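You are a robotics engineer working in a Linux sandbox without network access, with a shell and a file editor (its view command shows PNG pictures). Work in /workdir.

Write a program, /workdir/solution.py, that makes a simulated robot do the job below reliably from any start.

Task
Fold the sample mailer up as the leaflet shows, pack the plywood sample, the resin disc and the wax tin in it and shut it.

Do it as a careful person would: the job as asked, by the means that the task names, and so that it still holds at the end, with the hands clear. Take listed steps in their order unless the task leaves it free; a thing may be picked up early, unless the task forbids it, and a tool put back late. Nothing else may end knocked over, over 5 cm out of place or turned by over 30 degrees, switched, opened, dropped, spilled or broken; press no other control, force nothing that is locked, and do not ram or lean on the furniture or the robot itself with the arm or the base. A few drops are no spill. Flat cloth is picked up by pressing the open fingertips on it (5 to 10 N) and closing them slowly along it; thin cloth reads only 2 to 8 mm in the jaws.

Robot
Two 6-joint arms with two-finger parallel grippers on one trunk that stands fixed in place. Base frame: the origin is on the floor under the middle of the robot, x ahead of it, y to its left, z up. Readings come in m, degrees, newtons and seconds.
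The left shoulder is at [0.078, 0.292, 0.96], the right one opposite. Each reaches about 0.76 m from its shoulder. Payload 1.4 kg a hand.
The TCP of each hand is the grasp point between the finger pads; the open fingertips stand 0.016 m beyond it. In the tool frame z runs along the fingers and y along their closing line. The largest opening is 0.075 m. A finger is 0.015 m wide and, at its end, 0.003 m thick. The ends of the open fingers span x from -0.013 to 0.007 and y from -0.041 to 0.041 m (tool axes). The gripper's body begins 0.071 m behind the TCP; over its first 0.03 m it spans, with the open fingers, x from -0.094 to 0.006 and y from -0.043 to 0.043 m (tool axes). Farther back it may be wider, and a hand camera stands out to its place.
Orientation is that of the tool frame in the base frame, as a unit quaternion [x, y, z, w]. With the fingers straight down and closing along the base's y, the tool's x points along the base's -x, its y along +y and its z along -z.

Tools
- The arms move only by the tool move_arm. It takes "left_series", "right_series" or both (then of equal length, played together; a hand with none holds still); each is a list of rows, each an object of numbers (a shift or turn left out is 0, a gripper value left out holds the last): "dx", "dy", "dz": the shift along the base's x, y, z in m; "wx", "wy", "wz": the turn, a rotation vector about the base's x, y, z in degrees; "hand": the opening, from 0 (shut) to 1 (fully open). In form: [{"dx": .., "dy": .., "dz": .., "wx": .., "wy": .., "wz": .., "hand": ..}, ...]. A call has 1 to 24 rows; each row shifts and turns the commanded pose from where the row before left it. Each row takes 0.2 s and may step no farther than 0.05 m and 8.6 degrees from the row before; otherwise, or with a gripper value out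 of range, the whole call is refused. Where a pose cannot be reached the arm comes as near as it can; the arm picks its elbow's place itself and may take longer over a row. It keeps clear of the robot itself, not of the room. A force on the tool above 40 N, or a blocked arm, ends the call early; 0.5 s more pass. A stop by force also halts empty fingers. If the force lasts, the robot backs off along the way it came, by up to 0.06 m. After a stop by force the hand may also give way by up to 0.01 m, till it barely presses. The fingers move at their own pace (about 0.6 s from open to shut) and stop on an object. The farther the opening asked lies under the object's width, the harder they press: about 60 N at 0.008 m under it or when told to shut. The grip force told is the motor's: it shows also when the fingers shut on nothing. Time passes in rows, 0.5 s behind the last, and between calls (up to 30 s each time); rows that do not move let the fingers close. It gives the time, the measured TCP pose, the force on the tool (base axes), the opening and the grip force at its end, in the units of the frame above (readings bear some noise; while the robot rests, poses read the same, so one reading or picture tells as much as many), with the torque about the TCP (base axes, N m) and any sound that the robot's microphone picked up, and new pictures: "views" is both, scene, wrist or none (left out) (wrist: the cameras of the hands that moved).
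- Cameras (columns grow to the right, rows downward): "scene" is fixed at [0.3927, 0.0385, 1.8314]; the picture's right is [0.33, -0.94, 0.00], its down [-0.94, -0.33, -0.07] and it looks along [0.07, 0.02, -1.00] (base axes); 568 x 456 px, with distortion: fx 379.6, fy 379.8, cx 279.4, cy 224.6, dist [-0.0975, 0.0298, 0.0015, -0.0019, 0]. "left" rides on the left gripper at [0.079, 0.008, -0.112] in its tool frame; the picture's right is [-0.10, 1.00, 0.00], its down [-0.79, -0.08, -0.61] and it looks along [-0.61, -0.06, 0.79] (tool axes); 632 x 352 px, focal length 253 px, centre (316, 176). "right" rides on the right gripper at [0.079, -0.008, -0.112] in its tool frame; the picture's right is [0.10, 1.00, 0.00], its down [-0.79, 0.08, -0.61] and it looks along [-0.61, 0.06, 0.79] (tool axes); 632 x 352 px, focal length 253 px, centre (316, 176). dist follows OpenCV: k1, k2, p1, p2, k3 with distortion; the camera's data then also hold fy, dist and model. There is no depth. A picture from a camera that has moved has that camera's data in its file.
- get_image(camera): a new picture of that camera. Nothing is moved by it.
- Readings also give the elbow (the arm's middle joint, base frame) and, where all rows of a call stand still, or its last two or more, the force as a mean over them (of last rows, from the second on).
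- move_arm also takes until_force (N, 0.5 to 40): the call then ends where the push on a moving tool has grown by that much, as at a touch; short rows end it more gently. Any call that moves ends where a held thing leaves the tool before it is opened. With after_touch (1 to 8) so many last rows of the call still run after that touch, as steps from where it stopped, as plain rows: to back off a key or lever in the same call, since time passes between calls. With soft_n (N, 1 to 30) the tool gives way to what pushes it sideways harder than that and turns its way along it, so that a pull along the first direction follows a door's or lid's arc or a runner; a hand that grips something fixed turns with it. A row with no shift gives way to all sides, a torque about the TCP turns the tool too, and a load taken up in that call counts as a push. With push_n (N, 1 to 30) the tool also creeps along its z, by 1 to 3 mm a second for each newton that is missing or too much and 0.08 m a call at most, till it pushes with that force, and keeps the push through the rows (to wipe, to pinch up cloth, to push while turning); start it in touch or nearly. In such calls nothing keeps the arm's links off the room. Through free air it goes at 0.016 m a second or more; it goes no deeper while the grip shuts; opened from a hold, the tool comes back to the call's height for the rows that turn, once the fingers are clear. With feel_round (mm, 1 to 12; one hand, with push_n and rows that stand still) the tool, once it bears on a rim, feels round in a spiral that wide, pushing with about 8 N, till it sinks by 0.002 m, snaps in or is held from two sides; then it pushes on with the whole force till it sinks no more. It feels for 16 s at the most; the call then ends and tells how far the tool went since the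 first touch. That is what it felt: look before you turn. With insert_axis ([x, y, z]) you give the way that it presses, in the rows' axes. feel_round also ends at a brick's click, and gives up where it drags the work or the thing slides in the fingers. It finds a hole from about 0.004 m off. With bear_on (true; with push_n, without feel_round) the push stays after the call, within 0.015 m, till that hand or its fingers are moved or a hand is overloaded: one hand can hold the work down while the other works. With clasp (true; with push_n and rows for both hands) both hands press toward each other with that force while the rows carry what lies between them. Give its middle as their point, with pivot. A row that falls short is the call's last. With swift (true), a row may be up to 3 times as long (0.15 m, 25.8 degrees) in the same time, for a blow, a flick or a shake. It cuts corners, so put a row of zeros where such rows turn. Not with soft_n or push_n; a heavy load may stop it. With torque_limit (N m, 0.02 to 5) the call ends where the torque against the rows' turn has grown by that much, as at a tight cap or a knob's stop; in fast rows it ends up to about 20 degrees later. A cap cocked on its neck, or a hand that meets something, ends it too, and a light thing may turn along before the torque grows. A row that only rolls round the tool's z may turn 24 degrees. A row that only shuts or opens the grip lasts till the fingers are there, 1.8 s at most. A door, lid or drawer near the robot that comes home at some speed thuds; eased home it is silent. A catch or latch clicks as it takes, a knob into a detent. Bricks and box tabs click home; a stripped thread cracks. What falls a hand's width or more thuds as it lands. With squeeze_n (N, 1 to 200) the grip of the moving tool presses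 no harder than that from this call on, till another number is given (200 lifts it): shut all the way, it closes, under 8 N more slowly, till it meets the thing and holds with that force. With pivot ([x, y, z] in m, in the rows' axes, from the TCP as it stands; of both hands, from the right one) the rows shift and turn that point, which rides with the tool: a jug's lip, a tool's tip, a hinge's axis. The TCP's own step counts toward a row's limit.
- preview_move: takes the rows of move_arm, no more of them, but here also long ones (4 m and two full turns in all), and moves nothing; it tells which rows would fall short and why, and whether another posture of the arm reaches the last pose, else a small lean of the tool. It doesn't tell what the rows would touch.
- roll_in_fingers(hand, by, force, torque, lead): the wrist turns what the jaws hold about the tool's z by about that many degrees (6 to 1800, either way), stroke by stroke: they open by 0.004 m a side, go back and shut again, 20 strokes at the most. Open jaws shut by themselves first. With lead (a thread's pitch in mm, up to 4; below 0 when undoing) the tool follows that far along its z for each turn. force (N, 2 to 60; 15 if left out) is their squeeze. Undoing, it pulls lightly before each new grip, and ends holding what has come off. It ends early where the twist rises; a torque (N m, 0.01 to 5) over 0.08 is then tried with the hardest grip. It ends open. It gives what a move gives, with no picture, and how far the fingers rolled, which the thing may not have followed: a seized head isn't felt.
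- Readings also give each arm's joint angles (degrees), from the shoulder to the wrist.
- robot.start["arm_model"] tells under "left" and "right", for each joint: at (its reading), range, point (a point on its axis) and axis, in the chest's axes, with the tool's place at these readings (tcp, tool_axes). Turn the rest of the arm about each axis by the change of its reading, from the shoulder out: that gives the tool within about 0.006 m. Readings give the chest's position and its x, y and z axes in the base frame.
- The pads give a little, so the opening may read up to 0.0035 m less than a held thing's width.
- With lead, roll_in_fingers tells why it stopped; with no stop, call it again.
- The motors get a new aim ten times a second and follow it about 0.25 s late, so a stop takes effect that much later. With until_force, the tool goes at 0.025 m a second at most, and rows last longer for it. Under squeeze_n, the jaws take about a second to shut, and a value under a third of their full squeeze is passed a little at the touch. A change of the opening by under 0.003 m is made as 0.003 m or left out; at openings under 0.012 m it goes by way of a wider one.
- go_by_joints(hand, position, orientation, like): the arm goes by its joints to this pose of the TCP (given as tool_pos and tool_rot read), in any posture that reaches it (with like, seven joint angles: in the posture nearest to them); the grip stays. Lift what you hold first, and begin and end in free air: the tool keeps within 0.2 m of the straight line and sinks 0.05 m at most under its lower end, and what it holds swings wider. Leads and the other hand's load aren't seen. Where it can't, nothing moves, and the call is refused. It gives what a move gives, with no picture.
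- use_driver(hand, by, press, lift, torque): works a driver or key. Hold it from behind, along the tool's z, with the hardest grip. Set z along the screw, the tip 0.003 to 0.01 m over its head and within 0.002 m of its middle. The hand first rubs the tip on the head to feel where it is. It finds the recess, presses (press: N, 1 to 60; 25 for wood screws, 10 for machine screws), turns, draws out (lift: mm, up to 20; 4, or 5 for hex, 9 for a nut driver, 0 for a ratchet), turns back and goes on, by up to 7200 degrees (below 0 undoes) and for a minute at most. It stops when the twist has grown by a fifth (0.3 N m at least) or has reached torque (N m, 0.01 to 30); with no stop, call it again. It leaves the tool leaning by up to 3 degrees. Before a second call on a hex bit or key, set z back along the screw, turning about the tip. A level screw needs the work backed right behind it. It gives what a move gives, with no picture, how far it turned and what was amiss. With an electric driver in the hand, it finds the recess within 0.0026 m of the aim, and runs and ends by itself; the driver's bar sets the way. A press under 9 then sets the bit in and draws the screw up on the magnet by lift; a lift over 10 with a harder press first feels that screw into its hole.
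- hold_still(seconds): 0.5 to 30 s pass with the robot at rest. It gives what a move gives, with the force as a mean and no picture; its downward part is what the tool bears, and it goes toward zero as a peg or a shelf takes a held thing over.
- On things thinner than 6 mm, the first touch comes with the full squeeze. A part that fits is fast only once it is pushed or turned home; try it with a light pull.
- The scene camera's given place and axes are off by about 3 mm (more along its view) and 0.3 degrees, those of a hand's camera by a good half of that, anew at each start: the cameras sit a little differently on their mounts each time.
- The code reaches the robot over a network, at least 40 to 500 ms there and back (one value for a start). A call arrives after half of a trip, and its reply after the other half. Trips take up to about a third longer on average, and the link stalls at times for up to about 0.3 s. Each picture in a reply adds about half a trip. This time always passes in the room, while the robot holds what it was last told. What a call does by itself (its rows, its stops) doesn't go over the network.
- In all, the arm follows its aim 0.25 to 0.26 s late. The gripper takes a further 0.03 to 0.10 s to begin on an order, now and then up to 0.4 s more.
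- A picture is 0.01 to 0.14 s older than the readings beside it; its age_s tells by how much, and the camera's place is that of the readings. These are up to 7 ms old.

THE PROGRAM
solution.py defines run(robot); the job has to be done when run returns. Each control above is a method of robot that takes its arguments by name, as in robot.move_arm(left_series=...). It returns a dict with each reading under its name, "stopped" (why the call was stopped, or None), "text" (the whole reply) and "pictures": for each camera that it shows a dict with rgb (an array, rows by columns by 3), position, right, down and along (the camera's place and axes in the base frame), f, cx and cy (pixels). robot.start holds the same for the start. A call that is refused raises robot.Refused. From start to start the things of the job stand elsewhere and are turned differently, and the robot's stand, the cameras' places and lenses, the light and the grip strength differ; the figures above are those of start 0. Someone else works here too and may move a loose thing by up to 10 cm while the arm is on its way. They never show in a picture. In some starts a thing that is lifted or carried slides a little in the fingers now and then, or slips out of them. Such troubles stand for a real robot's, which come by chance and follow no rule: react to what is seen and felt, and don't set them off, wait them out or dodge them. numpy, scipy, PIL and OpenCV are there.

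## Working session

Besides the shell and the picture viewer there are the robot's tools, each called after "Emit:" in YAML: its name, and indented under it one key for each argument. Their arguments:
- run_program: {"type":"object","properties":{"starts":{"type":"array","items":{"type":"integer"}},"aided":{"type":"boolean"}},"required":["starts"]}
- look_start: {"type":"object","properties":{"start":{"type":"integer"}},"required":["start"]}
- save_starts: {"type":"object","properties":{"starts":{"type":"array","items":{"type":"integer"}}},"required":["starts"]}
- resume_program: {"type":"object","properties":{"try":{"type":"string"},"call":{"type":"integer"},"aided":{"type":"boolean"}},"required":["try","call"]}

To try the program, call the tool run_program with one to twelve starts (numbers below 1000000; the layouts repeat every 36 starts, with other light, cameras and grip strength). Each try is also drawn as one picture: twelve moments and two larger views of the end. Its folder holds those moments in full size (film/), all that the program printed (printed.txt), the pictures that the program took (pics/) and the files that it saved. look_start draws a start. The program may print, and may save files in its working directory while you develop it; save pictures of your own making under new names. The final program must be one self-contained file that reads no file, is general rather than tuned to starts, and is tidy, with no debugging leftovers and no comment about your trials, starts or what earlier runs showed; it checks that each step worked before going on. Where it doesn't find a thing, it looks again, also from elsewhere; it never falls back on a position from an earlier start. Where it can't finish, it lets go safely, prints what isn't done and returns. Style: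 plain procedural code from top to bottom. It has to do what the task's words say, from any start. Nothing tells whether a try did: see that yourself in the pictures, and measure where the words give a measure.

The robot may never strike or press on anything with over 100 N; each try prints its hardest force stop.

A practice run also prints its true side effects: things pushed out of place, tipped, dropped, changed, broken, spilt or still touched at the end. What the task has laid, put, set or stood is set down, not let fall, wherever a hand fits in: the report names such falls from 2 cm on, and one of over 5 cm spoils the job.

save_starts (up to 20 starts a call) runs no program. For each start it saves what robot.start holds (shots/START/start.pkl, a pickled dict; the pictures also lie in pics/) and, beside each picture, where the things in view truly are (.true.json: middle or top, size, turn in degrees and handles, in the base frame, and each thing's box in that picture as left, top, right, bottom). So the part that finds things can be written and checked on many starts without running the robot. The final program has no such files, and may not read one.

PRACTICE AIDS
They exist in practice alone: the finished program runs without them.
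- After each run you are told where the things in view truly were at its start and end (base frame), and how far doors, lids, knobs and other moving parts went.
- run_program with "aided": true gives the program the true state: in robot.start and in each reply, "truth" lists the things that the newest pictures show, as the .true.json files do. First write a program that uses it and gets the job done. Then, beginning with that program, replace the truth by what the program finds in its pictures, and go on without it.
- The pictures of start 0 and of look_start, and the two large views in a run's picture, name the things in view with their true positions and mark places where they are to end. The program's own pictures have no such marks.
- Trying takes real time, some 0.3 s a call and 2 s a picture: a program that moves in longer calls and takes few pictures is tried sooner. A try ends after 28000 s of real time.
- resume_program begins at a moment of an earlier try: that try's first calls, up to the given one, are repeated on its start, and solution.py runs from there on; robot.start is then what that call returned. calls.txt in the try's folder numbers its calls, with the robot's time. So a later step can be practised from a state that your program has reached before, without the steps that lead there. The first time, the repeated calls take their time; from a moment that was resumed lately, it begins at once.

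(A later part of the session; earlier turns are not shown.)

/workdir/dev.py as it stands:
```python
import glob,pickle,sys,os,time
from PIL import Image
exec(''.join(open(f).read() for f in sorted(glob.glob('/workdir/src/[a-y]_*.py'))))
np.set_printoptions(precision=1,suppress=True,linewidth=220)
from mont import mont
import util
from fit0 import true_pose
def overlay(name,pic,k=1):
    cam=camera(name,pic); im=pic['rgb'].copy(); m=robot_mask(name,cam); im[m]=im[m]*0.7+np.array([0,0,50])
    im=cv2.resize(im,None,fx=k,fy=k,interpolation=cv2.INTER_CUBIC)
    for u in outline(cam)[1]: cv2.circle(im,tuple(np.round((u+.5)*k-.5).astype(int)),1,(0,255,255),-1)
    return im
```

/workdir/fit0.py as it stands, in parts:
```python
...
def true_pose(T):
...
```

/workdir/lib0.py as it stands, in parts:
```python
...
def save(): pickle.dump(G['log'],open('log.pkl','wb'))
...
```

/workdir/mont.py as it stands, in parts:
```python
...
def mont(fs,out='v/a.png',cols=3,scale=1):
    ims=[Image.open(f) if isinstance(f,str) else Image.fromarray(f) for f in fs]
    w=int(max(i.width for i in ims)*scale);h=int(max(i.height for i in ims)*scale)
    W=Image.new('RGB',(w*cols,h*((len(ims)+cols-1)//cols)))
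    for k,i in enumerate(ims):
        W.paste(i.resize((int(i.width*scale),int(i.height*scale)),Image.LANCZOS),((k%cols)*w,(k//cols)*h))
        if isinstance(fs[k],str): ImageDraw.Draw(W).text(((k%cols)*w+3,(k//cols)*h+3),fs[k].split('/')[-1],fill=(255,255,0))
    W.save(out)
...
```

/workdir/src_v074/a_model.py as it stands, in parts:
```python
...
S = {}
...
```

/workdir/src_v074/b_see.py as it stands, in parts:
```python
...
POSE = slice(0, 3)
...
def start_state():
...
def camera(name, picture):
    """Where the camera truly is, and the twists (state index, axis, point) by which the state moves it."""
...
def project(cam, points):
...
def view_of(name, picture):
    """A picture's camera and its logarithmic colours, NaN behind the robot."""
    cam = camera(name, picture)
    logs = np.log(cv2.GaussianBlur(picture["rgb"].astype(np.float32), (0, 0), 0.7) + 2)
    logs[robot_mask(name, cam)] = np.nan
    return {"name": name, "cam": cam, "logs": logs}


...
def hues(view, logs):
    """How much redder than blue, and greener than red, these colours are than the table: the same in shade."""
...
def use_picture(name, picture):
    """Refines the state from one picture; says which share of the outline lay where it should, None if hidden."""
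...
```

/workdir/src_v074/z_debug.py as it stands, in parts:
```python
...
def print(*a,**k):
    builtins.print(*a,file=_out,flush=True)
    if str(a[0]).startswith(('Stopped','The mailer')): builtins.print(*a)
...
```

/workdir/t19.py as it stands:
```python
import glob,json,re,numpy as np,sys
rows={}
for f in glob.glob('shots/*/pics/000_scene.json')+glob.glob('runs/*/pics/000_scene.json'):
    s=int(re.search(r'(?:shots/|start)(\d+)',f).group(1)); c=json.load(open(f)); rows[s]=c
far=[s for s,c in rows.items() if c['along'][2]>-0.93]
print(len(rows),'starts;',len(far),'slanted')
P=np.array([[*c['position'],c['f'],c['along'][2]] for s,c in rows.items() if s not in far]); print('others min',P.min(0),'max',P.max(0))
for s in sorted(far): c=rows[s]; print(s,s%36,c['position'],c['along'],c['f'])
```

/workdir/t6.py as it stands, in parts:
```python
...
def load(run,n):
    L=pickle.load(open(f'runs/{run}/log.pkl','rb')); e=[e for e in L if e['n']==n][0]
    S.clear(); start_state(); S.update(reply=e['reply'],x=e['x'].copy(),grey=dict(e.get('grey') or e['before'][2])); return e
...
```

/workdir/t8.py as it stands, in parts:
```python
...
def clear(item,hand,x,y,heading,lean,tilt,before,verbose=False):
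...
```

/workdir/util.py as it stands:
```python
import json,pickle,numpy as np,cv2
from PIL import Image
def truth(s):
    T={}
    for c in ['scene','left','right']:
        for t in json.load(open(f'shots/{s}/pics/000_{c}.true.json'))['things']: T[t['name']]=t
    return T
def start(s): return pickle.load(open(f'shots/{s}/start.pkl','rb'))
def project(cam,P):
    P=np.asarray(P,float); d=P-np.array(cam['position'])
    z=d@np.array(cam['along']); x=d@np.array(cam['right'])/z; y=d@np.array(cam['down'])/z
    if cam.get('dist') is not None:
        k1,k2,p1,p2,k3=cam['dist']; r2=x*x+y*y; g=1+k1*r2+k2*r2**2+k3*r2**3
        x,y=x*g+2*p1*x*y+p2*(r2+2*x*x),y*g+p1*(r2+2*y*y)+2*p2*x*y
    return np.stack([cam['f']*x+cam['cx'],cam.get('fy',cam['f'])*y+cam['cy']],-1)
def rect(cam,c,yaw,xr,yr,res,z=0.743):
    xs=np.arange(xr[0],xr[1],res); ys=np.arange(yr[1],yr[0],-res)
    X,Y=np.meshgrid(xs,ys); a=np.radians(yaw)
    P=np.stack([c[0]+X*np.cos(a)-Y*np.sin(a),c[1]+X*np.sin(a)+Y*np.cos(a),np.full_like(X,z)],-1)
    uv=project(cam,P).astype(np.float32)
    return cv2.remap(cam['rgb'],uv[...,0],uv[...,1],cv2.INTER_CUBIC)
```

```bash
cd /workdir && cat mont.py | head -20; python3 - <<'E'
from PIL import Image
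import numpy as np
ims=[Image.open(f'runs/074_start1010/pics/{n}_scene.png') for n in ('002','006','010','014')]
w,h=ims[0].size; print(w,h)
M=Image.new('RGB',(2*w,2*h))
for i,im in enumerate(ims): M.paste(im,((i%2)*w,(i//2)*h))
M.save('v/a.png')
E
python3 t19.py
```

```text
import sys,glob
from PIL import Image,ImageDraw
def mont(fs,out='v/a.png',cols=3,scale=1):
    ims=[Image.open(f) if isinstance(f,str) else Image.fromarray(f) for f in fs]
    w=int(max(i.width for i in ims)*scale);h=int(max(i.height for i in ims)*scale)
    W=Image.new('RGB',(w*cols,h*((len(ims)+cols-1)//cols)))
    for k,i in enumerate(ims):
        W.paste(i.resize((int(i.width*scale),int(i.height*scale)),Image.LANCZOS),((k%cols)*w,(k//cols)*h))
        if isinstance(fs[k],str): ImageDraw.Draw(W).text(((k%cols)*w+3,(k//cols)*h+3),fs[k].split('/')[-1],fill=(255,255,0))
    W.save(out)
if __name__=='__main__': mont(sys.argv[3:],cols=int(sys.argv[1]),scale=float(sys.argv[2]))
568 456
82 starts; 22 slanted
others min [ 1.7500e-02 -3.8290e-01  1.6678e+00  3.1490e+02 -9.9760e-01] max [ 3.9740e-01  2.9140e-01  2.1747e+00  5.5700e+02 -9.3180e-01]
1 1 [0.1933, -0.0494, 1.6575] [0.3323, 0.1583, -0.9298] 505.3
2 2 [0.0757, 0.6858, 1.4003] [0.4223, -0.6496, -0.6322] 548.4
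15 15 [0.0181, -0.2451, 2.0622] [0.3356, 0.2628, -0.9046] 557.0
23 23 [-0.4535, -1.1928, 1.7893] [0.4404, 0.7214, -0.5344] 557.0
24 24 [0.0729, -0.0921, 1.8468] [0.3479, 0.1955, -0.9169] 557.0
27 27 [-0.0176, -0.1728, 1.7806] [0.3574, 0.1615, -0.9199] 557.0
31 31 [0.1076, 0.697, 1.4728] [0.428, -0.5751, -0.6971] 532.6
33 33 [0.0559, -0.2575, 2.0739] [0.3064, 0.2725, -0.9121] 557.0
38 2 [0.1714, -0.267, 1.8129] [0.2969, 0.2803, -0.9128] 520.9
40 4 [0.347, -1.2793, 1.1355] [0.063, 0.9791, -0.1931] 557.0
45 9 [0.2264, -0.1485, 1.7461] [0.206, 0.3154, -0.9263] 469.2
53 17 [0.2529, -0.4958, 1.6844] [0.2283, 0.573, -0.7871] 501.9
57 21 [0.0538, -0.1967, 1.8943] [0.2299, 0.3582, -0.9049] 523.5
69 33 [0.1331, -0.287, 2.0871] [0.2498, 0.2806, -0.9268] 557.0
89 17 [0.1297, -0.5263, 1.609] [0.273, 0.5211, -0.8086] 414.3
91 19 [0.0379, 0.6284, 1.4418] [0.4807, -0.5689, -0.6673] 544.0
93 21 [0.0386, -0.1339, 1.8801] [0.2628, 0.3308, -0.9064] 496.7
99 27 [-0.0085, -0.162, 1.7852] [0.3799, 0.1671, -0.9098] 557.0
1009 1 [0.3418, 0.6828, 1.5038] [0.1101, -0.6509, -0.7512] 475.8
1010 2 [-0.8227, -1.2088, 2.3209] [0.556, 0.5377, -0.6338] 557.0
1013 5 [0.2392, 0.6318, 1.3846] [0.2806, -0.7331, -0.6195] 466.0
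1022 14 [0.2171, -0.6061, 1.6411] [0.2202, 0.6659, -0.7128] 557.0
```

View /workdir/v/a.png

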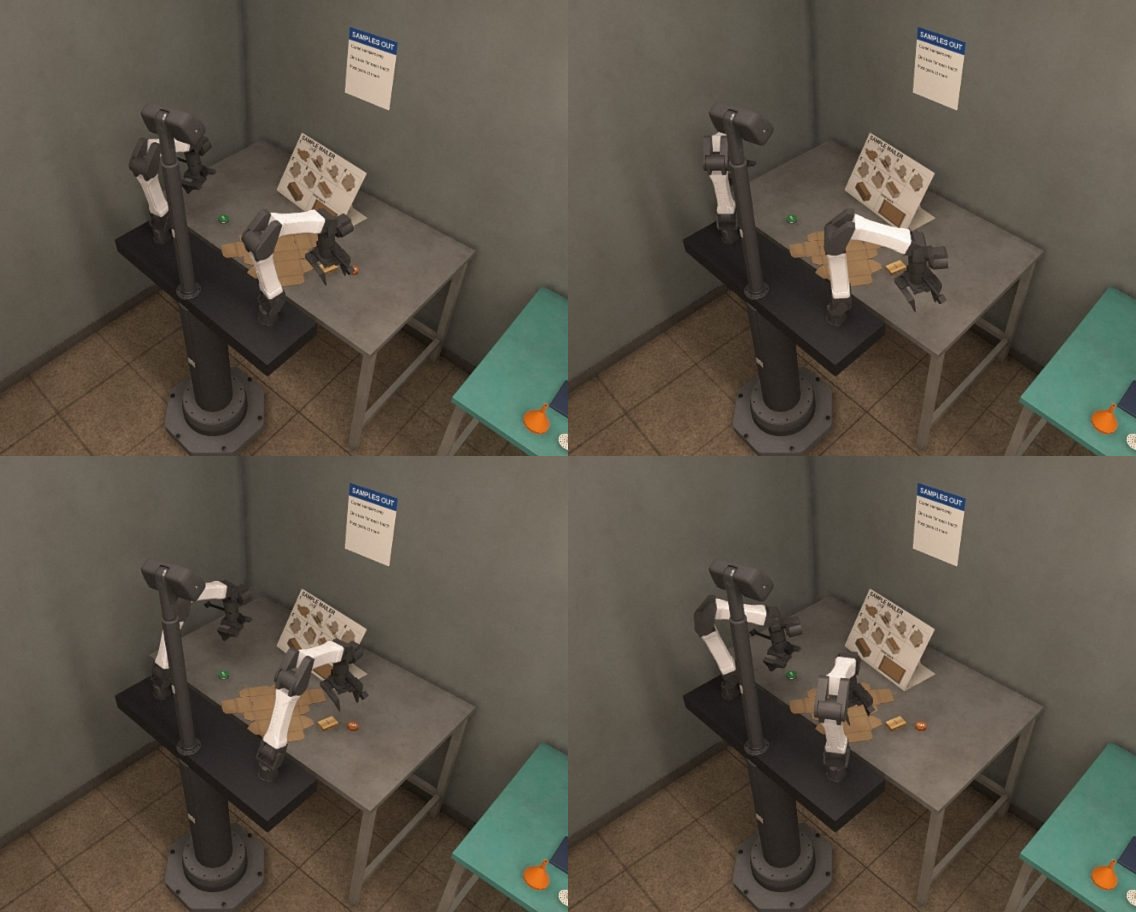

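```bash
cd /workdir && ls runs/074_start1008/film; for s in 1008 1009 1011 1013 1014 1015 1016 1019 1021 1022 1023; do echo $s $(cat runs/074_start$s/printed.txt | tail -2) $(wc -l < runs/074_start$s/calls.txt) $(ls runs/074_start$s/pics/*.png | wc -l); done; head -5 runs/074_start1008/calls.txt; grep -n -i "force" runs/074_start1013/calls.txt runs/074_start1019/calls.txt | cut -c1-250 | head
```

```text
00_0s.png
01_54s.png
02_140s.png
03_243s.png
04_363s.png
05_456s.png
06_581s.png
07_692s.png
08_769s.png
09_873s.png
10_947s.png
11_989s.png
1008 The mailer is folded, packed and shut. 822 153
1009 The mailer is folded, packed and shut. 745 146
1011 The mailer is folded, packed and shut. 853 172
1013 The mailer is folded, packed and shut. 772 149
1014 The mailer is folded, packed and shut. 759 149
1015 The mailer is folded, packed and shut. 813 153
1016 The mailer is folded, packed and shut. 830 157
1019 The mailer is folded, packed and shut. 856 162
1021 The mailer is folded, packed and shut. 762 144
1022 The mailer is folded, packed and shut. 783 150
1023 The mailer is folded, packed and shut. 759 146
1 3.4 s move_arm
2 3.6 s get_image
3 3.8 s get_image
4 4.1 s get_image
5 4.4 s get_image
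```

```bash
cd /workdir && cat src/z_debug.py build.sh exp.py final.py
```

```text
# ==== development only
import pickle, copy, time, os
np.set_printoptions(precision=1, suppress=True, linewidth=220)
LOG=[]; MOVES=[]; T0=time.time()
import builtins, traceback
_out=open('debug.txt','w')
def print(*a,**k):
    builtins.print(*a,file=_out,flush=True)
    if str(a[0]).startswith(('Stopped','The mailer')): builtins.print(*a)
SHORT={'front wall':'front','back wall':'back','lid':'lid','tuck flap':'flap'}
for _h in HANDS:
    SHORT.update({_h+' '+a:_h+' '+b for a,b in (('front ear','front ear'),('back ear','back ear'),('lid wing','wing'),('outer wall','outer'),('wall top','top'),('inner wall','inner'))})
def abbr(n): return ''.join(w[0] for w in n.split()).upper() if ' ' in n else n
def truth_of(r):
    T={k:t for k,(n,t) in S.get('T',{}).items() if n>S['n']-3}
    T.update({t['name']:t for t in (r.get('truth') or []) if t['name'] not in T or S.get('last',0)>=S['T'][t['name']][0]})
    return T,{SHORT[k[14:]]:t['now'] for k,t in T.items() if k[14:] in SHORT}
def say(tag,*hands,**kw):
    r=S['reply']; T,A=truth_of(r); m=T.get('sample mailer')
    print(f"#{S.get('n',0)} {r['time']:.0f}s/{time.time()-T0:.0f} {tag}",*[f"{h[0].upper()} {tip_of(h,kw.get('finger',0))} F{np.array(r[h+'_force'])} o{r[h+'_opening']*1000:.0f}" for h in hands],
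          ' '.join(f"{abbr(k)}={A[k]:.1f}" for k in CREASES if k in A and abs(A[k])>=0.3), (f"M{np.array(m['centre'])*1000} {m['yaw']:.0f} t{m['tilt']}" if m else ''),flush=True)
def est(tag=''):
    sd=np.sqrt(np.diag(S['cov']))[FOLDS]
    print('   est',tag,S['x'][POSE],' '.join(f"{abbr(k)}={a:.0f}~{s:.0f}" for (k,a),s in zip(folds().items(),sd) if abs(a)>=2),flush=True)
_take=take
def take(reply):
    S['n']=S['last']=S.get('n',0)+1
    extra=[x for x in reply['text'].split('\n') if x and not x.startswith(('left_','right_','time','chest','stops so far')) and 'joints allow' not in x]
    if any('as much as was asked' in x for x in extra): pass
    elif extra or reply['stopped']: print('   !!',S['n'],[x[:260] for x in extra] or reply['stopped'],flush=True)
    MOVES.append((S['n'],copy.deepcopy(S['sent']),{k:v for k,v in reply.items() if k!='pictures'},S['x'].copy()))
    return _take(reply)
_use=use_picture
def use_picture(name,picture):
    before=(S['x'].copy(),S['cov'].copy(),dict(S['grey']))
    share=_use(name,picture)
    LOG.append(dict(n=S['n'],name=name,picture=picture,reply={k:v for k,v in S['reply'].items() if k!='pictures'},before=before,x=S['x'].copy(),share=share))
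    if share is None or share<0.7: print('   pic',S['n'],name,share and round(share,2))
    return share
def note(*a): print('   ',*a,flush=True)
def merge(r):
    """keeps the newest truth of each thing"""
    if r.get('truth'):
        for t in r['truth']: S.setdefault('T',{})[t['name']]=(S['n'],t)
def photo(name):
    r=S['robot'].get_image(camera=name); S['n']=S.get('n',0)+1; merge(r)
    if 'click' in r['text']: print('   !! click in picture'); S['clicks']+=r['text'].count('click')
    return r['pictures'][name]
def shoot(name):
    picture=photo(name)
    LOG.append(dict(n=S['n'],name=name,picture=picture,reply={k:v for k,v in S['reply'].items() if k!='pictures'},x=S['x'].copy(),shot=True,grey=dict(S['grey'])))
    return view_of(name,picture)
def things():
    T=truth_of(S['reply'])[0]
    print('   true',*[f"{n[:3]} {np.array(T[n]['centre'])*1000} y{T[n]['yaw']:.0f} t{T[n].get('tilt')}" for n in SIZE if n in T],'| est',*[f"{n[:3]} {p}" for n,p in S['items'].items()],flush=True)
def checkpoint():
    pickle.dump({k:v for k,v in S.items() if k!='robot'},open(f"state_{S['n']}.pkl",'wb')); print('   checkpoint',S['n'],flush=True)
def restore(robot,path):
    S.update(pickle.load(open(path,'rb'))); S['robot']=robot; S['reply']=dict(S['reply'],**{k:v for k,v in robot.start.items() if k!='pictures'}) if 'left_tool_pos' in robot.start else S['reply']
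def aided_start(robot):
    start_state(); S.update(robot=robot,reply=robot.start,pictures={},n=0)
    S['sent']={h:(*read_pose(h),75.0) for h in HANDS}
    m=truth_of(robot.start)[0]['sample mailer']
    for j,v in enumerate([m['centre'][0]*1000,m['centre'][1]*1000,m['yaw']]): reset(j,v,0.6)
def snap(*names):
    for n in names: photo(n)
_run=run
def run(robot):
    try: experiment(robot)
    except Exception: print('Stopped by',traceback.format_exc()[-900:])
    finally: pickle.dump(LOG,open('log.pkl','wb')); pickle.dump(MOVES,open('moves.pkl','wb'))
def sync():
    """aided: take mailer pose and folds from the truth"""
    T,A=truth_of(S['reply']); m=T.get('sample mailer')
    if m:
        for j,v in enumerate([m['centre'][0]*1000,m['centre'][1]*1000,m['yaw']]): reset(j,v,0.6)
    expect(A,0.5)
def rewind(robot,run,state,n):
    """state of an earlier checkpoint, with the commands and estimate of call n of that run"""
    restore(robot,f'/workdir/runs/{state}')
    m=[m for m in pickle.load(open(f'/workdir/runs/{run}/moves.pkl','rb')) if m[0]<=n][-1]
    S['sent'],S['x'],S['n']=m[1],m[3],n
    if 'left_tool_pos' not in robot.start or robot.start['time']==0: S['reply']=m[2]
def tab(hand,tag):
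    A=truth_of(S['reply'])[1]; o,t,i=[A.get(hand+' '+k,np.nan) for k in('outer','top','inner')]; r=S['reply']
    print(f"#{S['n']} {tag} fr={A.get('front',np.nan):.1f} bk={A.get('back',np.nan):.1f} O={o:.1f} T={t:.1f} I={i:.1f} tab x={98.2+58*cos(o)+6.9*cos(o+t)+59.2*cos(o+t+i):.2f} z={1.3+58*sin(o)+6.9*sin(o+t)+59.2*sin(o+t+i):.2f} open {r[hand+'_opening']*1000:.1f} grip {r[hand+'_grip_force']:.0f} F{np.array(r[hand+'_force'])} tip {tip_of(hand)}",flush=True)
def full(hand,tag,cams=('scene','left','right')):
    A={}
    for c in cams: snap(c); A.update(truth_of(S['reply'])[1])
    o,t,i=[A.get(hand+' '+k,np.nan) for k in('outer','top','inner')]; r=S['reply']
    print(f"#{S['n']} {tag} O={o:.1f} T={t:.1f} I={i:.1f} x={98.2+58*cos(o)+6.9*cos(o+t)+59.2*cos(o+t+i):.1f} fr={A.get('front',np.nan):.1f} bk={A.get('back',np.nan):.1f}",*[f"| {h[0]} {tip_of(h)} F{np.array(r[h+'_force'])} o{r[h+'_opening']*1000:.1f} g{r[h+'_grip_force']:.0f}" for h in (hand,OTHER[hand])],flush=True)
def balls(hand, pose):
    """The hand and forearm as balls: centre and radius."""
    position, tool, _ = pose
    _, _, points, axes = forward(hand, inverse(hand, position, tool))
    local = np.array([[-3, 0, 0, 14], [-14, 0, -40, 26], [-20, 22, -86, 30], [-20, -22, -86, 30], [-68, 22, -86, 30],
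                      [-68, -22, -86, 30], [-44, 0, -130, 40], [30, 0, -125, 18], [78, 0, -120, 22]], float)
    links = [[*points[4], 45], [*(points[3] + points[4]) / 2, 45], [*(points[4] + 60 * SIDE[hand] * axes[4]), 36]]
    links += [[*(points[3] + (points[2] - points[3]) * k / 5), 45] for k in range(6)]
    return np.vstack([np.c_[position + local[:, :3] @ tool.T, local[:, 3]], links])


def apart(a, b):
    return (np.linalg.norm(a[:, None, :3] - b[:, :3], axis=2) - a[:, 3:] - b[:, 3]).min()


#!/bin/bash
# build.sh exp.py : development build
cd /workdir; cat src/[a-y]_*.py src/z_debug.py $1 > solution.py; python3 -m py_compile solution.py && date


def experiment(robot):
    _run(robot)
# final.py : writes solution.py without the development lines, and checks it
import ast,glob,re,builtins,sys
DEBUG={'say','est','note','things','tab','snap','checkpoint','full'}
text=''.join(open(f).read() for f in sorted(glob.glob('/workdir/src/[a-y]_*.py')))
drop=set()
for node in ast.walk(ast.parse(text)):
    if isinstance(node,ast.Expr) and isinstance(node.value,ast.Call) and getattr(node.value.func,'id','') in DEBUG:
        drop|=set(range(node.lineno,node.end_lineno+1))
lines=text.split('\n')
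for n in drop: assert re.match(r'\s*('+'|'.join(DEBUG)+r')\(',lines[n-1]),lines[n-1]
text='\n'.join(l for n,l in enumerate(lines,1) if n not in drop)
text=re.sub(r'\n+(# -{20,})',r'\n\n\n\1',text).rstrip('\n')+'\n'
tree=ast.parse(text)
top={n.name for n in tree.body if isinstance(n,(ast.FunctionDef,ast.ClassDef))}|{t.id for n in tree.body if isinstance(n,ast.Assign) for x in n.targets for t in ast.walk(x) if isinstance(t,ast.Name)}
used={n.id for n in ast.walk(tree) if isinstance(n,ast.Name) and isinstance(n.ctx,ast.Load)}
print('unused top-level:',top-used-{'run'})
known=top|set(dir(builtins))|{'cv2','np','Rotation'}
for f in tree.body:
    if isinstance(f,ast.FunctionDef):
        st={n.id for n in ast.walk(f) if isinstance(n,ast.Name) and isinstance(n.ctx,ast.Store)}|{n.arg for n in ast.walk(f) if isinstance(n,ast.arg)}|{n.name for n in ast.walk(f) if isinstance(n,(ast.FunctionDef,ast.ExceptHandler)) and n is not f}
        ld={n.id for n in ast.walk(f) if isinstance(n,ast.Name) and isinstance(n.ctx,ast.Load)}
        if st-ld-{'_',None}: print(f.name,'unused',st-ld-{'_',None})
        if ld-st-known: print(f.name,'UNDEFINED',ld-st-known)
        if st&top: print(f.name,'shadows',st&top)
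print('long',[n for n,l in enumerate(text.split('\n'),1) if len(l)>120],'lines',text.count('\n'))
open(sys.argv[1] if sys.argv[1:] else '/workdir/solution.py','w').write(text)
```

```bash
cd /workdir && cat > inbox.py <<'E'
# inbox.py RUN : for each try of a run, the wrist picture that looks into the box after the last sample, and the last wrist picture
import sys,glob,json,numpy as np,re
from PIL import Image,ImageDraw
ds=sorted(glob.glob(f'runs/{sys.argv[1]}_start*'),key=lambda d:int(d.split('start')[1]))
tiles=[]
for d in ds:
    js=sorted(glob.glob(d+'/pics/*_left.json'),key=lambda f:int(f.split('/')[-1].split('_')[0]))
    ns=[int(f.split('/')[-1].split('_')[0]) for f in js]
    pairs=[k for k in range(1,len(ns)) if ns[k]==ns[k-1]+1 and json.load(open(js[k]))['position']==json.load(open(js[k-1]))['position'] or ns[k]==ns[k-1]+1]
    if not pairs: continue
    k=pairs[-1]
    a=Image.open(js[k][:-4]+'png').crop((116,0,516,300)).resize((240,180),Image.LANCZOS); b=Image.open(js[-1][:-4]+'png').resize((323,180),Image.LANCZOS)
    t=Image.new('RGB',(563,180)); t.paste(a,(0,0)); t.paste(b,(240,0)); ImageDraw.Draw(t).text((2,2),d.split('start')[1]+f' #{ns[k]}',fill=(255,255,0)); tiles.append(t)
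M=Image.new('RGB',(563*3,180*((len(tiles)+2)//3)))
for i,t in enumerate(tiles): M.paste(t,(i%3*563,i//3*180))
M.save('v/a.png')
E
python3 inbox.py 074
```

```text
(no output)
```

View /workdir/v/a.png

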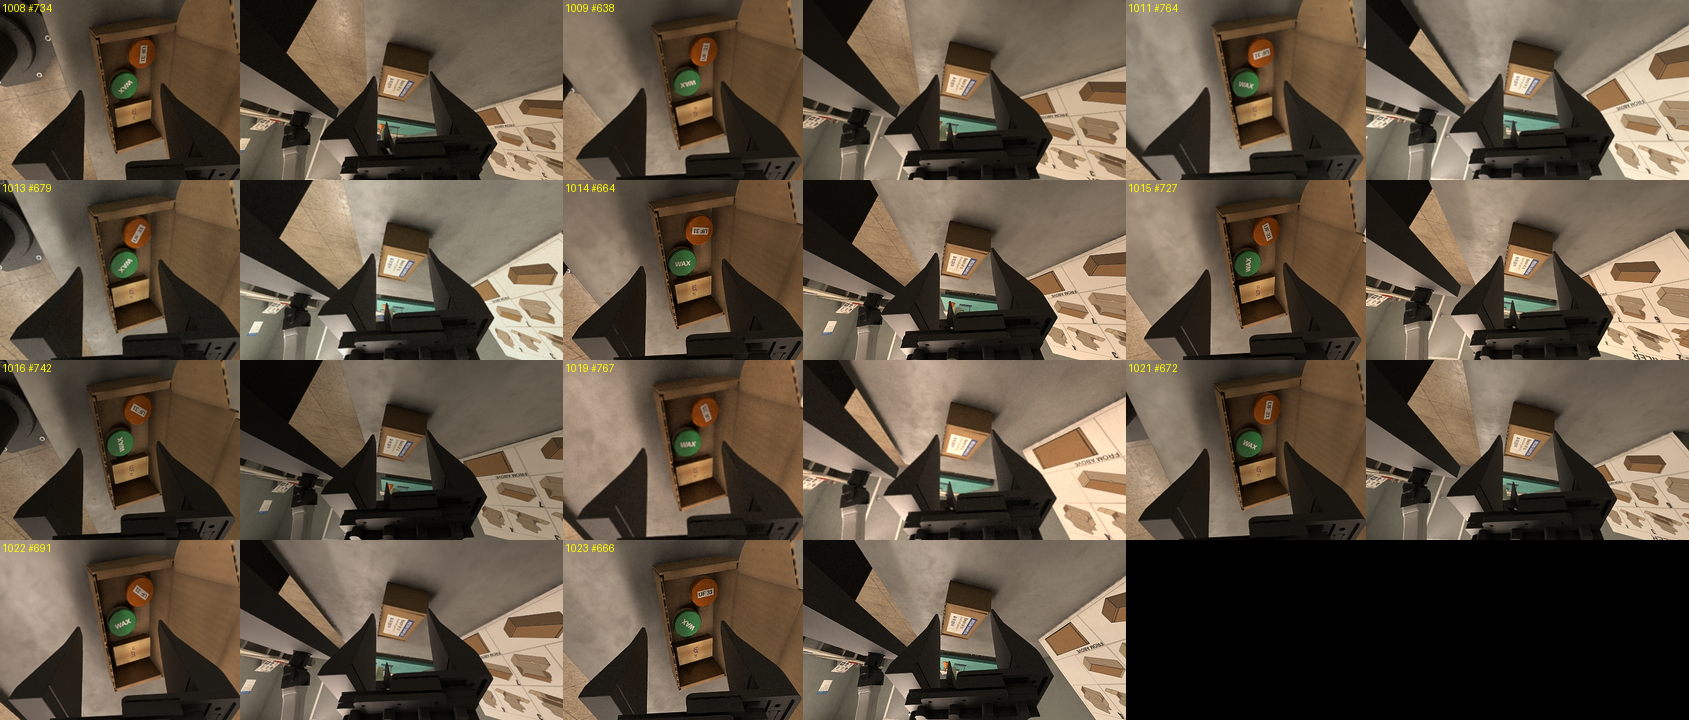

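Emit:
save_starts:
  starts: [2000,2001,2002,2003,2004,2005,2006,2007,2008,2009,2010,2011,2012,2013,2014,2015,2016,2017,2018,2019]

```text
shots/2000: start.pkl, pics/000_scene.true.json, pics/000_right.true.json, pics/000_left.true.json
shots/2001: start.pkl, pics/000_scene.true.json, pics/000_right.true.json, pics/000_left.true.json
shots/2002: start.pkl, pics/000_scene.true.json, pics/000_right.true.json, pics/000_left.true.json
shots/2003: start.pkl, pics/000_scene.true.json, pics/000_right.true.json, pics/000_left.true.json
shots/2004: start.pkl, pics/000_scene.true.json, pics/000_right.true.json, pics/000_left.true.json
shots/2005: start.pkl, pics/000_scene.true.json, pics/000_right.true.json, pics/000_left.true.json
shots/2006: start.pkl, pics/000_scene.true.json, pics/000_right.true.json, pics/000_left.true.json
shots/2007: start.pkl, pics/000_scene.true.json, pics/000_right.true.json, pics/000_left.true.json
shots/2008: start.pkl, pics/000_scene.true.json, pics/000_right.true.json, pics/000_left.true.json
shots/2009: start.pkl, pics/000_scene.true.json, pics/000_right.true.json, pics/000_left.true.json
shots/2010: start.pkl, pics/000_scene.true.json, pics/000_right.true.json, pics/000_left.true.json
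shots/2011: start.pkl, pics/000_scene.true.json, pics/000_right.true.json, pics/000_left.true.json
shots/2012: start.pkl, pics/000_scene.true.json, pics/000_right.true.json, pics/000_left.true.json
shots/2013: start.pkl, pics/000_scene.true.json, pics/000_right.true.json, pics/000_left.true.json
shots/2014: start.pkl, pics/000_scene.true.json, pics/000_right.true.json, pics/000_left.true.json
shots/2015: start.pkl, pics/000_scene.true.json, pics/000_right.true.json, pics/000_left.true.json
shots/2016: start.pkl, pics/000_scene.true.json, pics/000_right.true.json, pics/000_left.true.json
shots/2017: start.pkl, pics/000_scene.true.json, pics/000_right.true.json, pics/000_left.true.json
shots/2018: start.pkl, pics/000_scene.true.json, pics/000_right.true.json, pics/000_left.true.json
shots/2019: start.pkl, pics/000_scene.true.json, pics/000_right.true.json, pics/000_left.true.json
```

Emit:
save_starts:
  starts: [2020,2021,2022,2023,2024,2025,2026,2027,2028,2029,2030,2031,2032,2033,2034,2035,2036,2037,2038,2039]

```text
shots/2020: start.pkl, pics/000_scene.true.json, pics/000_right.true.json, pics/000_left.true.json
shots/2021: start.pkl, pics/000_scene.true.json, pics/000_right.true.json, pics/000_left.true.json
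shots/2022: start.pkl, pics/000_scene.true.json, pics/000_right.true.json, pics/000_left.true.json
shots/2023: start.pkl, pics/000_scene.true.json, pics/000_right.true.json, pics/000_left.true.json
shots/2024: start.pkl, pics/000_scene.true.json, pics/000_right.true.json, pics/000_left.true.json
shots/2025: start.pkl, pics/000_scene.true.json, pics/000_right.true.json, pics/000_left.true.json
shots/2026: start.pkl, pics/000_scene.true.json, pics/000_right.true.json, pics/000_left.true.json
shots/2027: start.pkl, pics/000_scene.true.json, pics/000_right.true.json, pics/000_left.true.json
shots/2028: start.pkl, pics/000_scene.true.json, pics/000_right.true.json, pics/000_left.true.json
shots/2029: start.pkl, pics/000_scene.true.json, pics/000_right.true.json, pics/000_left.true.json
shots/2030: start.pkl, pics/000_scene.true.json, pics/000_right.true.json, pics/000_left.true.json
shots/2031: start.pkl, pics/000_scene.true.json, pics/000_right.true.json, pics/000_left.true.json
shots/2032: start.pkl, pics/000_scene.true.json, pics/000_right.true.json, pics/000_left.true.json
shots/2033: start.pkl, pics/000_scene.true.json, pics/000_right.true.json, pics/000_left.true.json
shots/2034: start.pkl, pics/000_scene.true.json, pics/000_right.true.json, pics/000_left.true.json
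shots/2035: start.pkl, pics/000_scene.true.json, pics/000_right.true.json, pics/000_left.true.json
shots/2036: start.pkl, pics/000_scene.true.json, pics/000_right.true.json, pics/000_left.true.json
shots/2037: start.pkl, pics/000_scene.true.json, pics/000_right.true.json, pics/000_left.true.json
shots/2038: start.pkl, pics/000_scene.true.json, pics/000_right.true.json, pics/000_left.true.json
shots/2039: start.pkl, pics/000_scene.true.json, pics/000_right.true.json, pics/000_left.true.json
```

Emit:
save_starts:
  starts: [2040,2041,2042,2043,2044,2045,2046,2047,2048,2049,2050,2051,2052,2053,2054,2055,2056,2057,2058,2059]

```text
shots/2040: start.pkl, pics/000_scene.true.json, pics/000_right.true.json, pics/000_left.true.json
shots/2041: start.pkl, pics/000_scene.true.json, pics/000_right.true.json, pics/000_left.true.json
shots/2042: start.pkl, pics/000_scene.true.json, pics/000_right.true.json, pics/000_left.true.json
shots/2043: start.pkl, pics/000_scene.true.json, pics/000_right.true.json, pics/000_left.true.json
shots/2044: start.pkl, pics/000_scene.true.json, pics/000_right.true.json, pics/000_left.true.json
shots/2045: start.pkl, pics/000_scene.true.json, pics/000_right.true.json, pics/000_left.true.json
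shots/2046: start.pkl, pics/000_scene.true.json, pics/000_right.true.json, pics/000_left.true.json
shots/2047: start.pkl, pics/000_scene.true.json, pics/000_right.true.json, pics/000_left.true.json
shots/2048: start.pkl, pics/000_scene.true.json, pics/000_right.true.json, pics/000_left.true.json
shots/2049: start.pkl, pics/000_scene.true.json, pics/000_right.true.json, pics/000_left.true.json
shots/2050: start.pkl, pics/000_scene.true.json, pics/000_right.true.json, pics/000_left.true.json
shots/2051: start.pkl, pics/000_scene.true.json, pics/000_right.true.json, pics/000_left.true.json
shots/2052: start.pkl, pics/000_scene.true.json, pics/000_right.true.json, pics/000_left.true.json
shots/2053: start.pkl, pics/000_scene.true.json, pics/000_right.true.json, pics/000_left.true.json
shots/2054: start.pkl, pics/000_scene.true.json, pics/000_right.true.json, pics/000_left.true.json
shots/2055: start.pkl, pics/000_scene.true.json, pics/000_right.true.json, pics/000_left.true.json
shots/2056: start.pkl, pics/000_scene.true.json, pics/000_right.true.json, pics/000_left.true.json
shots/2057: start.pkl, pics/000_scene.true.json, pics/000_right.true.json, pics/000_left.true.json
shots/2058: start.pkl, pics/000_scene.true.json, pics/000_right.true.json, pics/000_left.true.json
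shots/2059: start.pkl, pics/000_scene.true.json, pics/000_right.true.json, pics/000_left.true.json
```

Emit:
save_starts:
  starts: [2060,2061,2062,2063,2064,2065,2066,2067,2068,2069,2070,2071,2072,2073,2074,2075,2076,2077,2078,2079]

```text
shots/2060: start.pkl, pics/000_scene.true.json, pics/000_right.true.json, pics/000_left.true.json
shots/2061: start.pkl, pics/000_scene.true.json, pics/000_right.true.json, pics/000_left.true.json
shots/2062: start.pkl, pics/000_scene.true.json, pics/000_right.true.json, pics/000_left.true.json
shots/2063: start.pkl, pics/000_scene.true.json, pics/000_right.true.json, pics/000_left.true.json
shots/2064: start.pkl, pics/000_scene.true.json, pics/000_right.true.json, pics/000_left.true.json
shots/2065: start.pkl, pics/000_scene.true.json, pics/000_right.true.json, pics/000_left.true.json
shots/2066: start.pkl, pics/000_scene.true.json, pics/000_right.true.json, pics/000_left.true.json
shots/2067: start.pkl, pics/000_scene.true.json, pics/000_right.true.json, pics/000_left.true.json
shots/2068: start.pkl, pics/000_scene.true.json, pics/000_right.true.json, pics/000_left.true.json
shots/2069: start.pkl, pics/000_scene.true.json, pics/000_right.true.json, pics/000_left.true.json
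shots/2070: start.pkl, pics/000_scene.true.json, pics/000_right.true.json, pics/000_left.true.json
shots/2071: start.pkl, pics/000_scene.true.json, pics/000_right.true.json, pics/000_left.true.json
shots/2072: start.pkl, pics/000_scene.true.json, pics/000_right.true.json, pics/000_left.true.json
shots/2073: start.pkl, pics/000_scene.true.json, pics/000_right.true.json, pics/000_left.true.json
shots/2074: start.pkl, pics/000_scene.true.json, pics/000_right.true.json, pics/000_left.true.json
shots/2075: start.pkl, pics/000_scene.true.json, pics/000_right.true.json, pics/000_left.true.json
shots/2076: start.pkl, pics/000_scene.true.json, pics/000_right.true.json, pics/000_left.true.json
shots/2077: start.pkl, pics/000_scene.true.json, pics/000_right.true.json, pics/000_left.true.json
shots/2078: start.pkl, pics/000_scene.true.json, pics/000_right.true.json, pics/000_left.true.json
shots/2079: start.pkl, pics/000_scene.true.json, pics/000_right.true.json, pics/000_left.true.json
```

Emit:
save_starts:
  starts: [2080,2081,2082,2083,2084,2085,2086,2087,2088,2089,2090,2091,2092,2093,2094,2095,2096,2097,2098,2099]

```text
shots/2080: start.pkl, pics/000_scene.true.json, pics/000_right.true.json, pics/000_left.true.json
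shots/2081: start.pkl, pics/000_scene.true.json, pics/000_right.true.json, pics/000_left.true.json
shots/2082: start.pkl, pics/000_scene.true.json, pics/000_right.true.json, pics/000_left.true.json
shots/2083: start.pkl, pics/000_scene.true.json, pics/000_right.true.json, pics/000_left.true.json
shots/2084: start.pkl, pics/000_scene.true.json, pics/000_right.true.json, pics/000_left.true.json
shots/2085: start.pkl, pics/000_scene.true.json, pics/000_right.true.json, pics/000_left.true.json
shots/2086: start.pkl, pics/000_scene.true.json, pics/000_right.true.json, pics/000_left.true.json
shots/2087: start.pkl, pics/000_scene.true.json, pics/000_right.true.json, pics/000_left.true.json
shots/2088: start.pkl, pics/000_scene.true.json, pics/000_right.true.json, pics/000_left.true.json
shots/2089: start.pkl, pics/000_scene.true.json, pics/000_right.true.json, pics/000_left.true.json
shots/2090: start.pkl, pics/000_scene.true.json, pics/000_right.true.json, pics/000_left.true.json
shots/2091: start.pkl, pics/000_scene.true.json, pics/000_right.true.json, pics/000_left.true.json
shots/2092: start.pkl, pics/000_scene.true.json, pics/000_right.true.json, pics/000_left.true.json
shots/2093: start.pkl, pics/000_scene.true.json, pics/000_right.true.json, pics/000_left.true.json
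shots/2094: start.pkl, pics/000_scene.true.json, pics/000_right.true.json, pics/000_left.true.json
shots/2095: start.pkl, pics/000_scene.true.json, pics/000_right.true.json, pics/000_left.true.json
shots/2096: start.pkl, pics/000_scene.true.json, pics/000_right.true.json, pics/000_left.true.json
shots/2097: start.pkl, pics/000_scene.true.json, pics/000_right.true.json, pics/000_left.true.json
shots/2098: start.pkl, pics/000_scene.true.json, pics/000_right.true.json, pics/000_left.true.json
shots/2099: start.pkl, pics/000_scene.true.json, pics/000_right.true.json, pics/000_left.true.json
```

```bash
cd /workdir; python3 t19.py | awk 'NR<3 || $1>=2000' | python3 -c "
import sys,re
for l in sys.stdin:
    m=re.findall(r'\[([^\]]*)\]',l)
    if len(m)==2 and ',' in m[1] and float(m[1].split(',')[2])<-0.88: continue
    print(l,end='')"
```

```text
182 starts; 49 slanted
others min [-1.0320e-01 -3.8290e-01  1.6678e+00  2.8850e+02 -9.9790e-01] max [ 4.1830e-01  4.0250e-01  2.1747e+00  5.5700e+02 -9.3180e-01]
2012 32 [0.4201, -0.6272, 1.4173] [0.048, 0.7789, -0.6253] 456.0
2013 33 [0.0373, -0.9469, 1.5345] [0.35, 0.7547, -0.5549] 557.0
2014 34 [-0.0486, -0.3716, 1.6621] [0.4394, 0.4498, -0.7776] 538.9
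2031 15 [0.232, -0.6924, 1.3848] [0.2147, 0.7852, -0.5808] 521.8
2069 17 [-0.3189, -0.9463, 1.2415] [0.578, 0.7718, -0.2649] 557.0
2084 32 [0.4685, -0.7033, 1.5025] [0.0119, 0.772, -0.6355] 504.1
2085 33 [0.1751, -0.5357, 1.718] [0.2014, 0.4606, -0.8645] 433.2
2086 34 [0.0904, 0.6814, 1.4992] [0.354, -0.5417, -0.7624] 557.0
2088 0 [0.359, -0.5, 1.6009] [0.1369, 0.5785, -0.8041] 429.6
2093 5 [0.1525, 0.6138, 1.351] [0.3785, -0.7233, -0.5775] 486.7
2096 8 [-0.0149, -0.661, 1.0494] [0.5655, 0.7879, -0.2438] 557.0
2098 10 [0.1277, 0.7556, 1.5468] [0.348, -0.5989, -0.7212] 506.0
```

```bash
cd /workdir && python3 mont.py 3 1 shots/2069/pics/000_scene.png shots/2096/pics/000_scene.png shots/2013/pics/000_scene.png shots/2014/pics/000_scene.png shots/2031/pics/000_scene.png shots/2093/pics/000_scene.png; cat t4.py
```

```text
exec(open('dev.py').read())
import warnings; warnings.simplefilter('ignore')
ims=[]
for s in range(36):
    st=util.start(s); TT=util.truth(s); S.clear(); start_state(); S.update(reply=st); S['x'][:2]=400,50
    t0=time.time(); pic=st['pictures']['scene']; v=view_of('scene',pic)
    e=find_table_edge([v]); S['edge']=e; sc=find_mailer(v); c,yaw=true_pose(TT); g=S['x'][POSE].copy()
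    sh=use_picture('scene',pic); L=find_leaflet(v)
    err=lambda p:np.r_[p[:2]-c*1000,wrap(p[2]-yaw)]
    mid=L[:,abs(YS)<100].any(1)
    txt=f"{s} edge {e:.0f} leaf {XS[L.any(1)].min() if L.any() else 0:.0f}/{XS[mid].min() if mid.any() else 0:.0f} blank {sc:.2f} {err(g)} {sh:.2f} {err(S['x'][POSE])}"
    for n in SIZE:
        q,p=find_item(n,v); t=TT.get(n)
        d=np.hypot(*(p[:2]-np.array(t['centre'][:2])*1000))
        txt+=f" | {n[:3]} {q:.2f} {d:.0f}"+(f" {wrap(2*(p[2]-t['yaw']))/2:.0f}" if n==PLY else '')
    print(txt,f'{time.time()-t0:.1f}s',flush=True)
    im=np.nan_to_num(np.exp(from_above(v,XS,YS))).clip(0,255).astype(np.uint8); im[L>0,2]//=2; im[int(e/CELL)]=255,0,0
    ims.append(cv2.resize(im[::-1,::-1],None,fx=.7,fy=.7))
Image.fromarray(np.vstack([np.hstack(ims[i:i+6]) for i in range(0,36,6)])).save('v/a.png')
```

View /workdir/v/a.png

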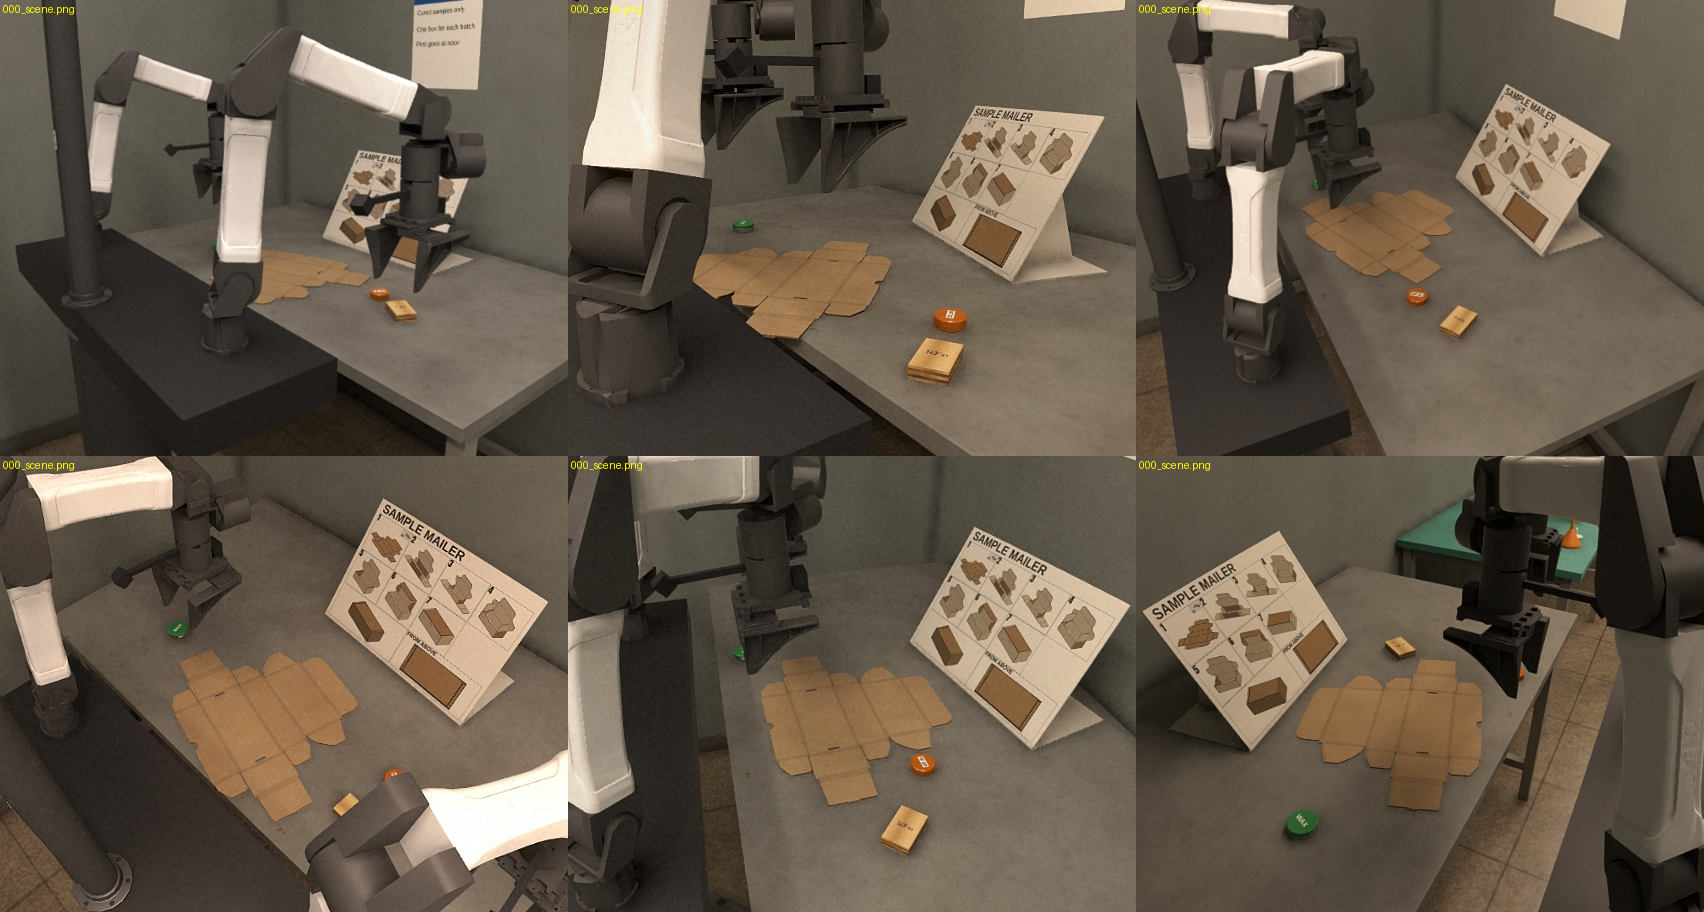

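```bash
cd /workdir && cat > t20.py <<'E'
exec(open('dev.py').read())
import warnings; warnings.simplefilter('ignore')
ims=[]
for s in map(int,sys.argv[1:]):
    st=util.start(s); TT=util.truth(s); S.clear(); start_state(); S.update(reply=st)
    c,yaw=true_pose(TT); S['x'][POSE]=*(c*1000),yaw
    pic=st['pictures']['scene']; v=view_of('scene',pic); hues(v,v['logs'])
    print(s,S['x'][POSE],S['grey'].get('scene',np.zeros(2))*100,use_picture('scene',pic))
    ims.append(overlay('scene',pic))
mont(ims,cols=3)
E
python3 t20.py 2069 2096 1010
```

```text
2069 [540.7 166.7 112.6] [21.5 -9.3] 1.014388489208633
2096 [445.2  68.5  40.2] [ 28.2 -11.4] 1.0059171597633136
1010 [434.   43.  144.6] [ 22.6 -10.3] 1.0813953488372092
```

View /workdir/v/a.png

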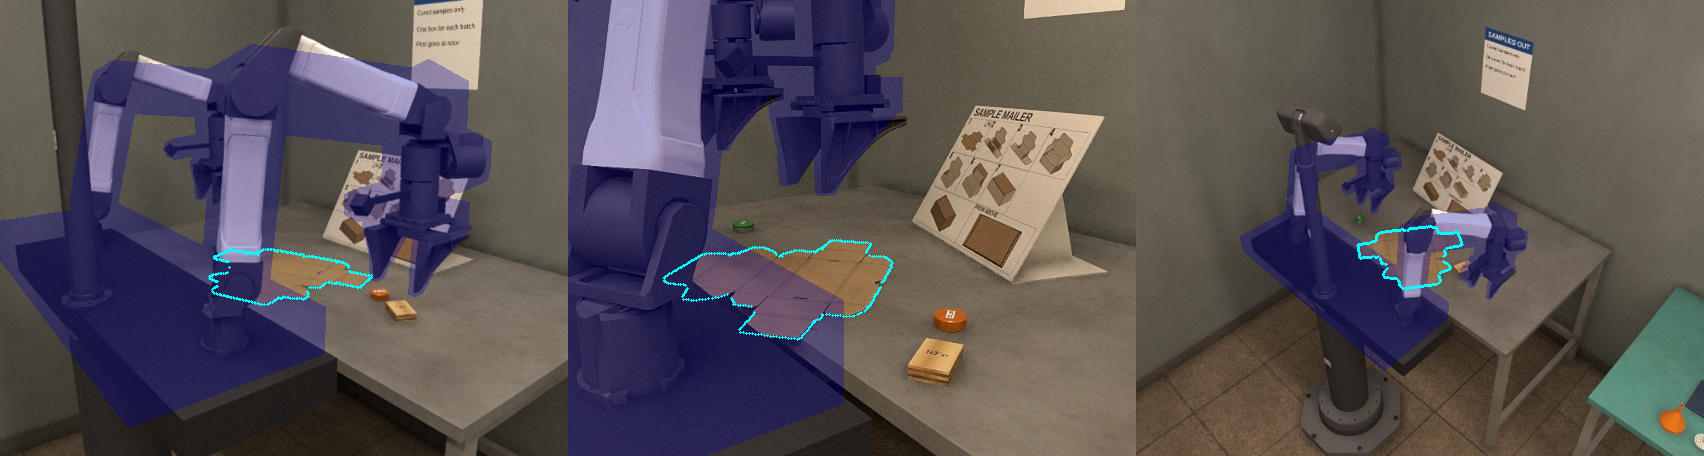

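```bash
cd /workdir && cat > t21.py <<'E'
exec(open('dev.py').read())
from scipy.optimize import least_squares
def cam_of(s):
    st=util.start(s); S.clear(); start_state(); S.update(reply=st); print(s,st['chest position']); return camera('scene',st['pictures']['scene'])
C={s:cam_of(s) for s in (2069,1010,2013,2096,2014,2031)}
obs={'FR':[(2069,337,362),(1010,316,327),(2013,1350-1136,406)],'BR':[(2069,183,419),(1010,270,365)],'BL':[(2069,17,241),(1010,116,236)],'FRlow':[(2069,337,398),(2013,1352-1136,430)]}
for k,o in obs.items():
    r=least_squares(lambda p:np.concatenate([project(C[s],p)-[u,v] for s,u,v in o]),[100,-400,850.]); print(k,r.x,r.fun)
E
python3 t21.py; python3 - <<'E'
from PIL import Image
M=Image.new('RGB',(1500,700))
M.paste(Image.open('/workdir/shots/2069/pics/000_scene.png').crop((0,180,375,456)).resize((750,552),Image.LANCZOS).point(lambda v:min(255,v*2)),(0,0))
M.paste(Image.open('/workdir/shots/1010/pics/000_scene.png').crop((100,160,350,390)).resize((750,690),Image.LANCZOS).point(lambda v:min(255,v*2)),(750,0))
M.save('/workdir/v/a.png')
E
```

```text
2069 [-0.0001, 0.0, 0.96]
1010 [0.0001, -0.0001, 0.9602]
2013 [-0.0, -0.0002, 0.96]
2096 [-0.0, 0.0, 0.9599]
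2014 [0.0001, 0.0001, 0.96]
2031 [-0.0001, 0.0001, 0.9601]
FR [ 176.9 -417.8  839.8] [-2.3 -1.4 -0.1 -3.5  1.8  3.3]
BR [ -74.4 -435.2  855.9] [ 0.8 -0.5 -2.   1.8]
BL [-62.2 463.6 850.3] [ 1.3 -0.9 -1.9  2. ]
FRlow [ 177.6 -418.3  781.3] [-3.  -2.2  2.8  2.9]
```

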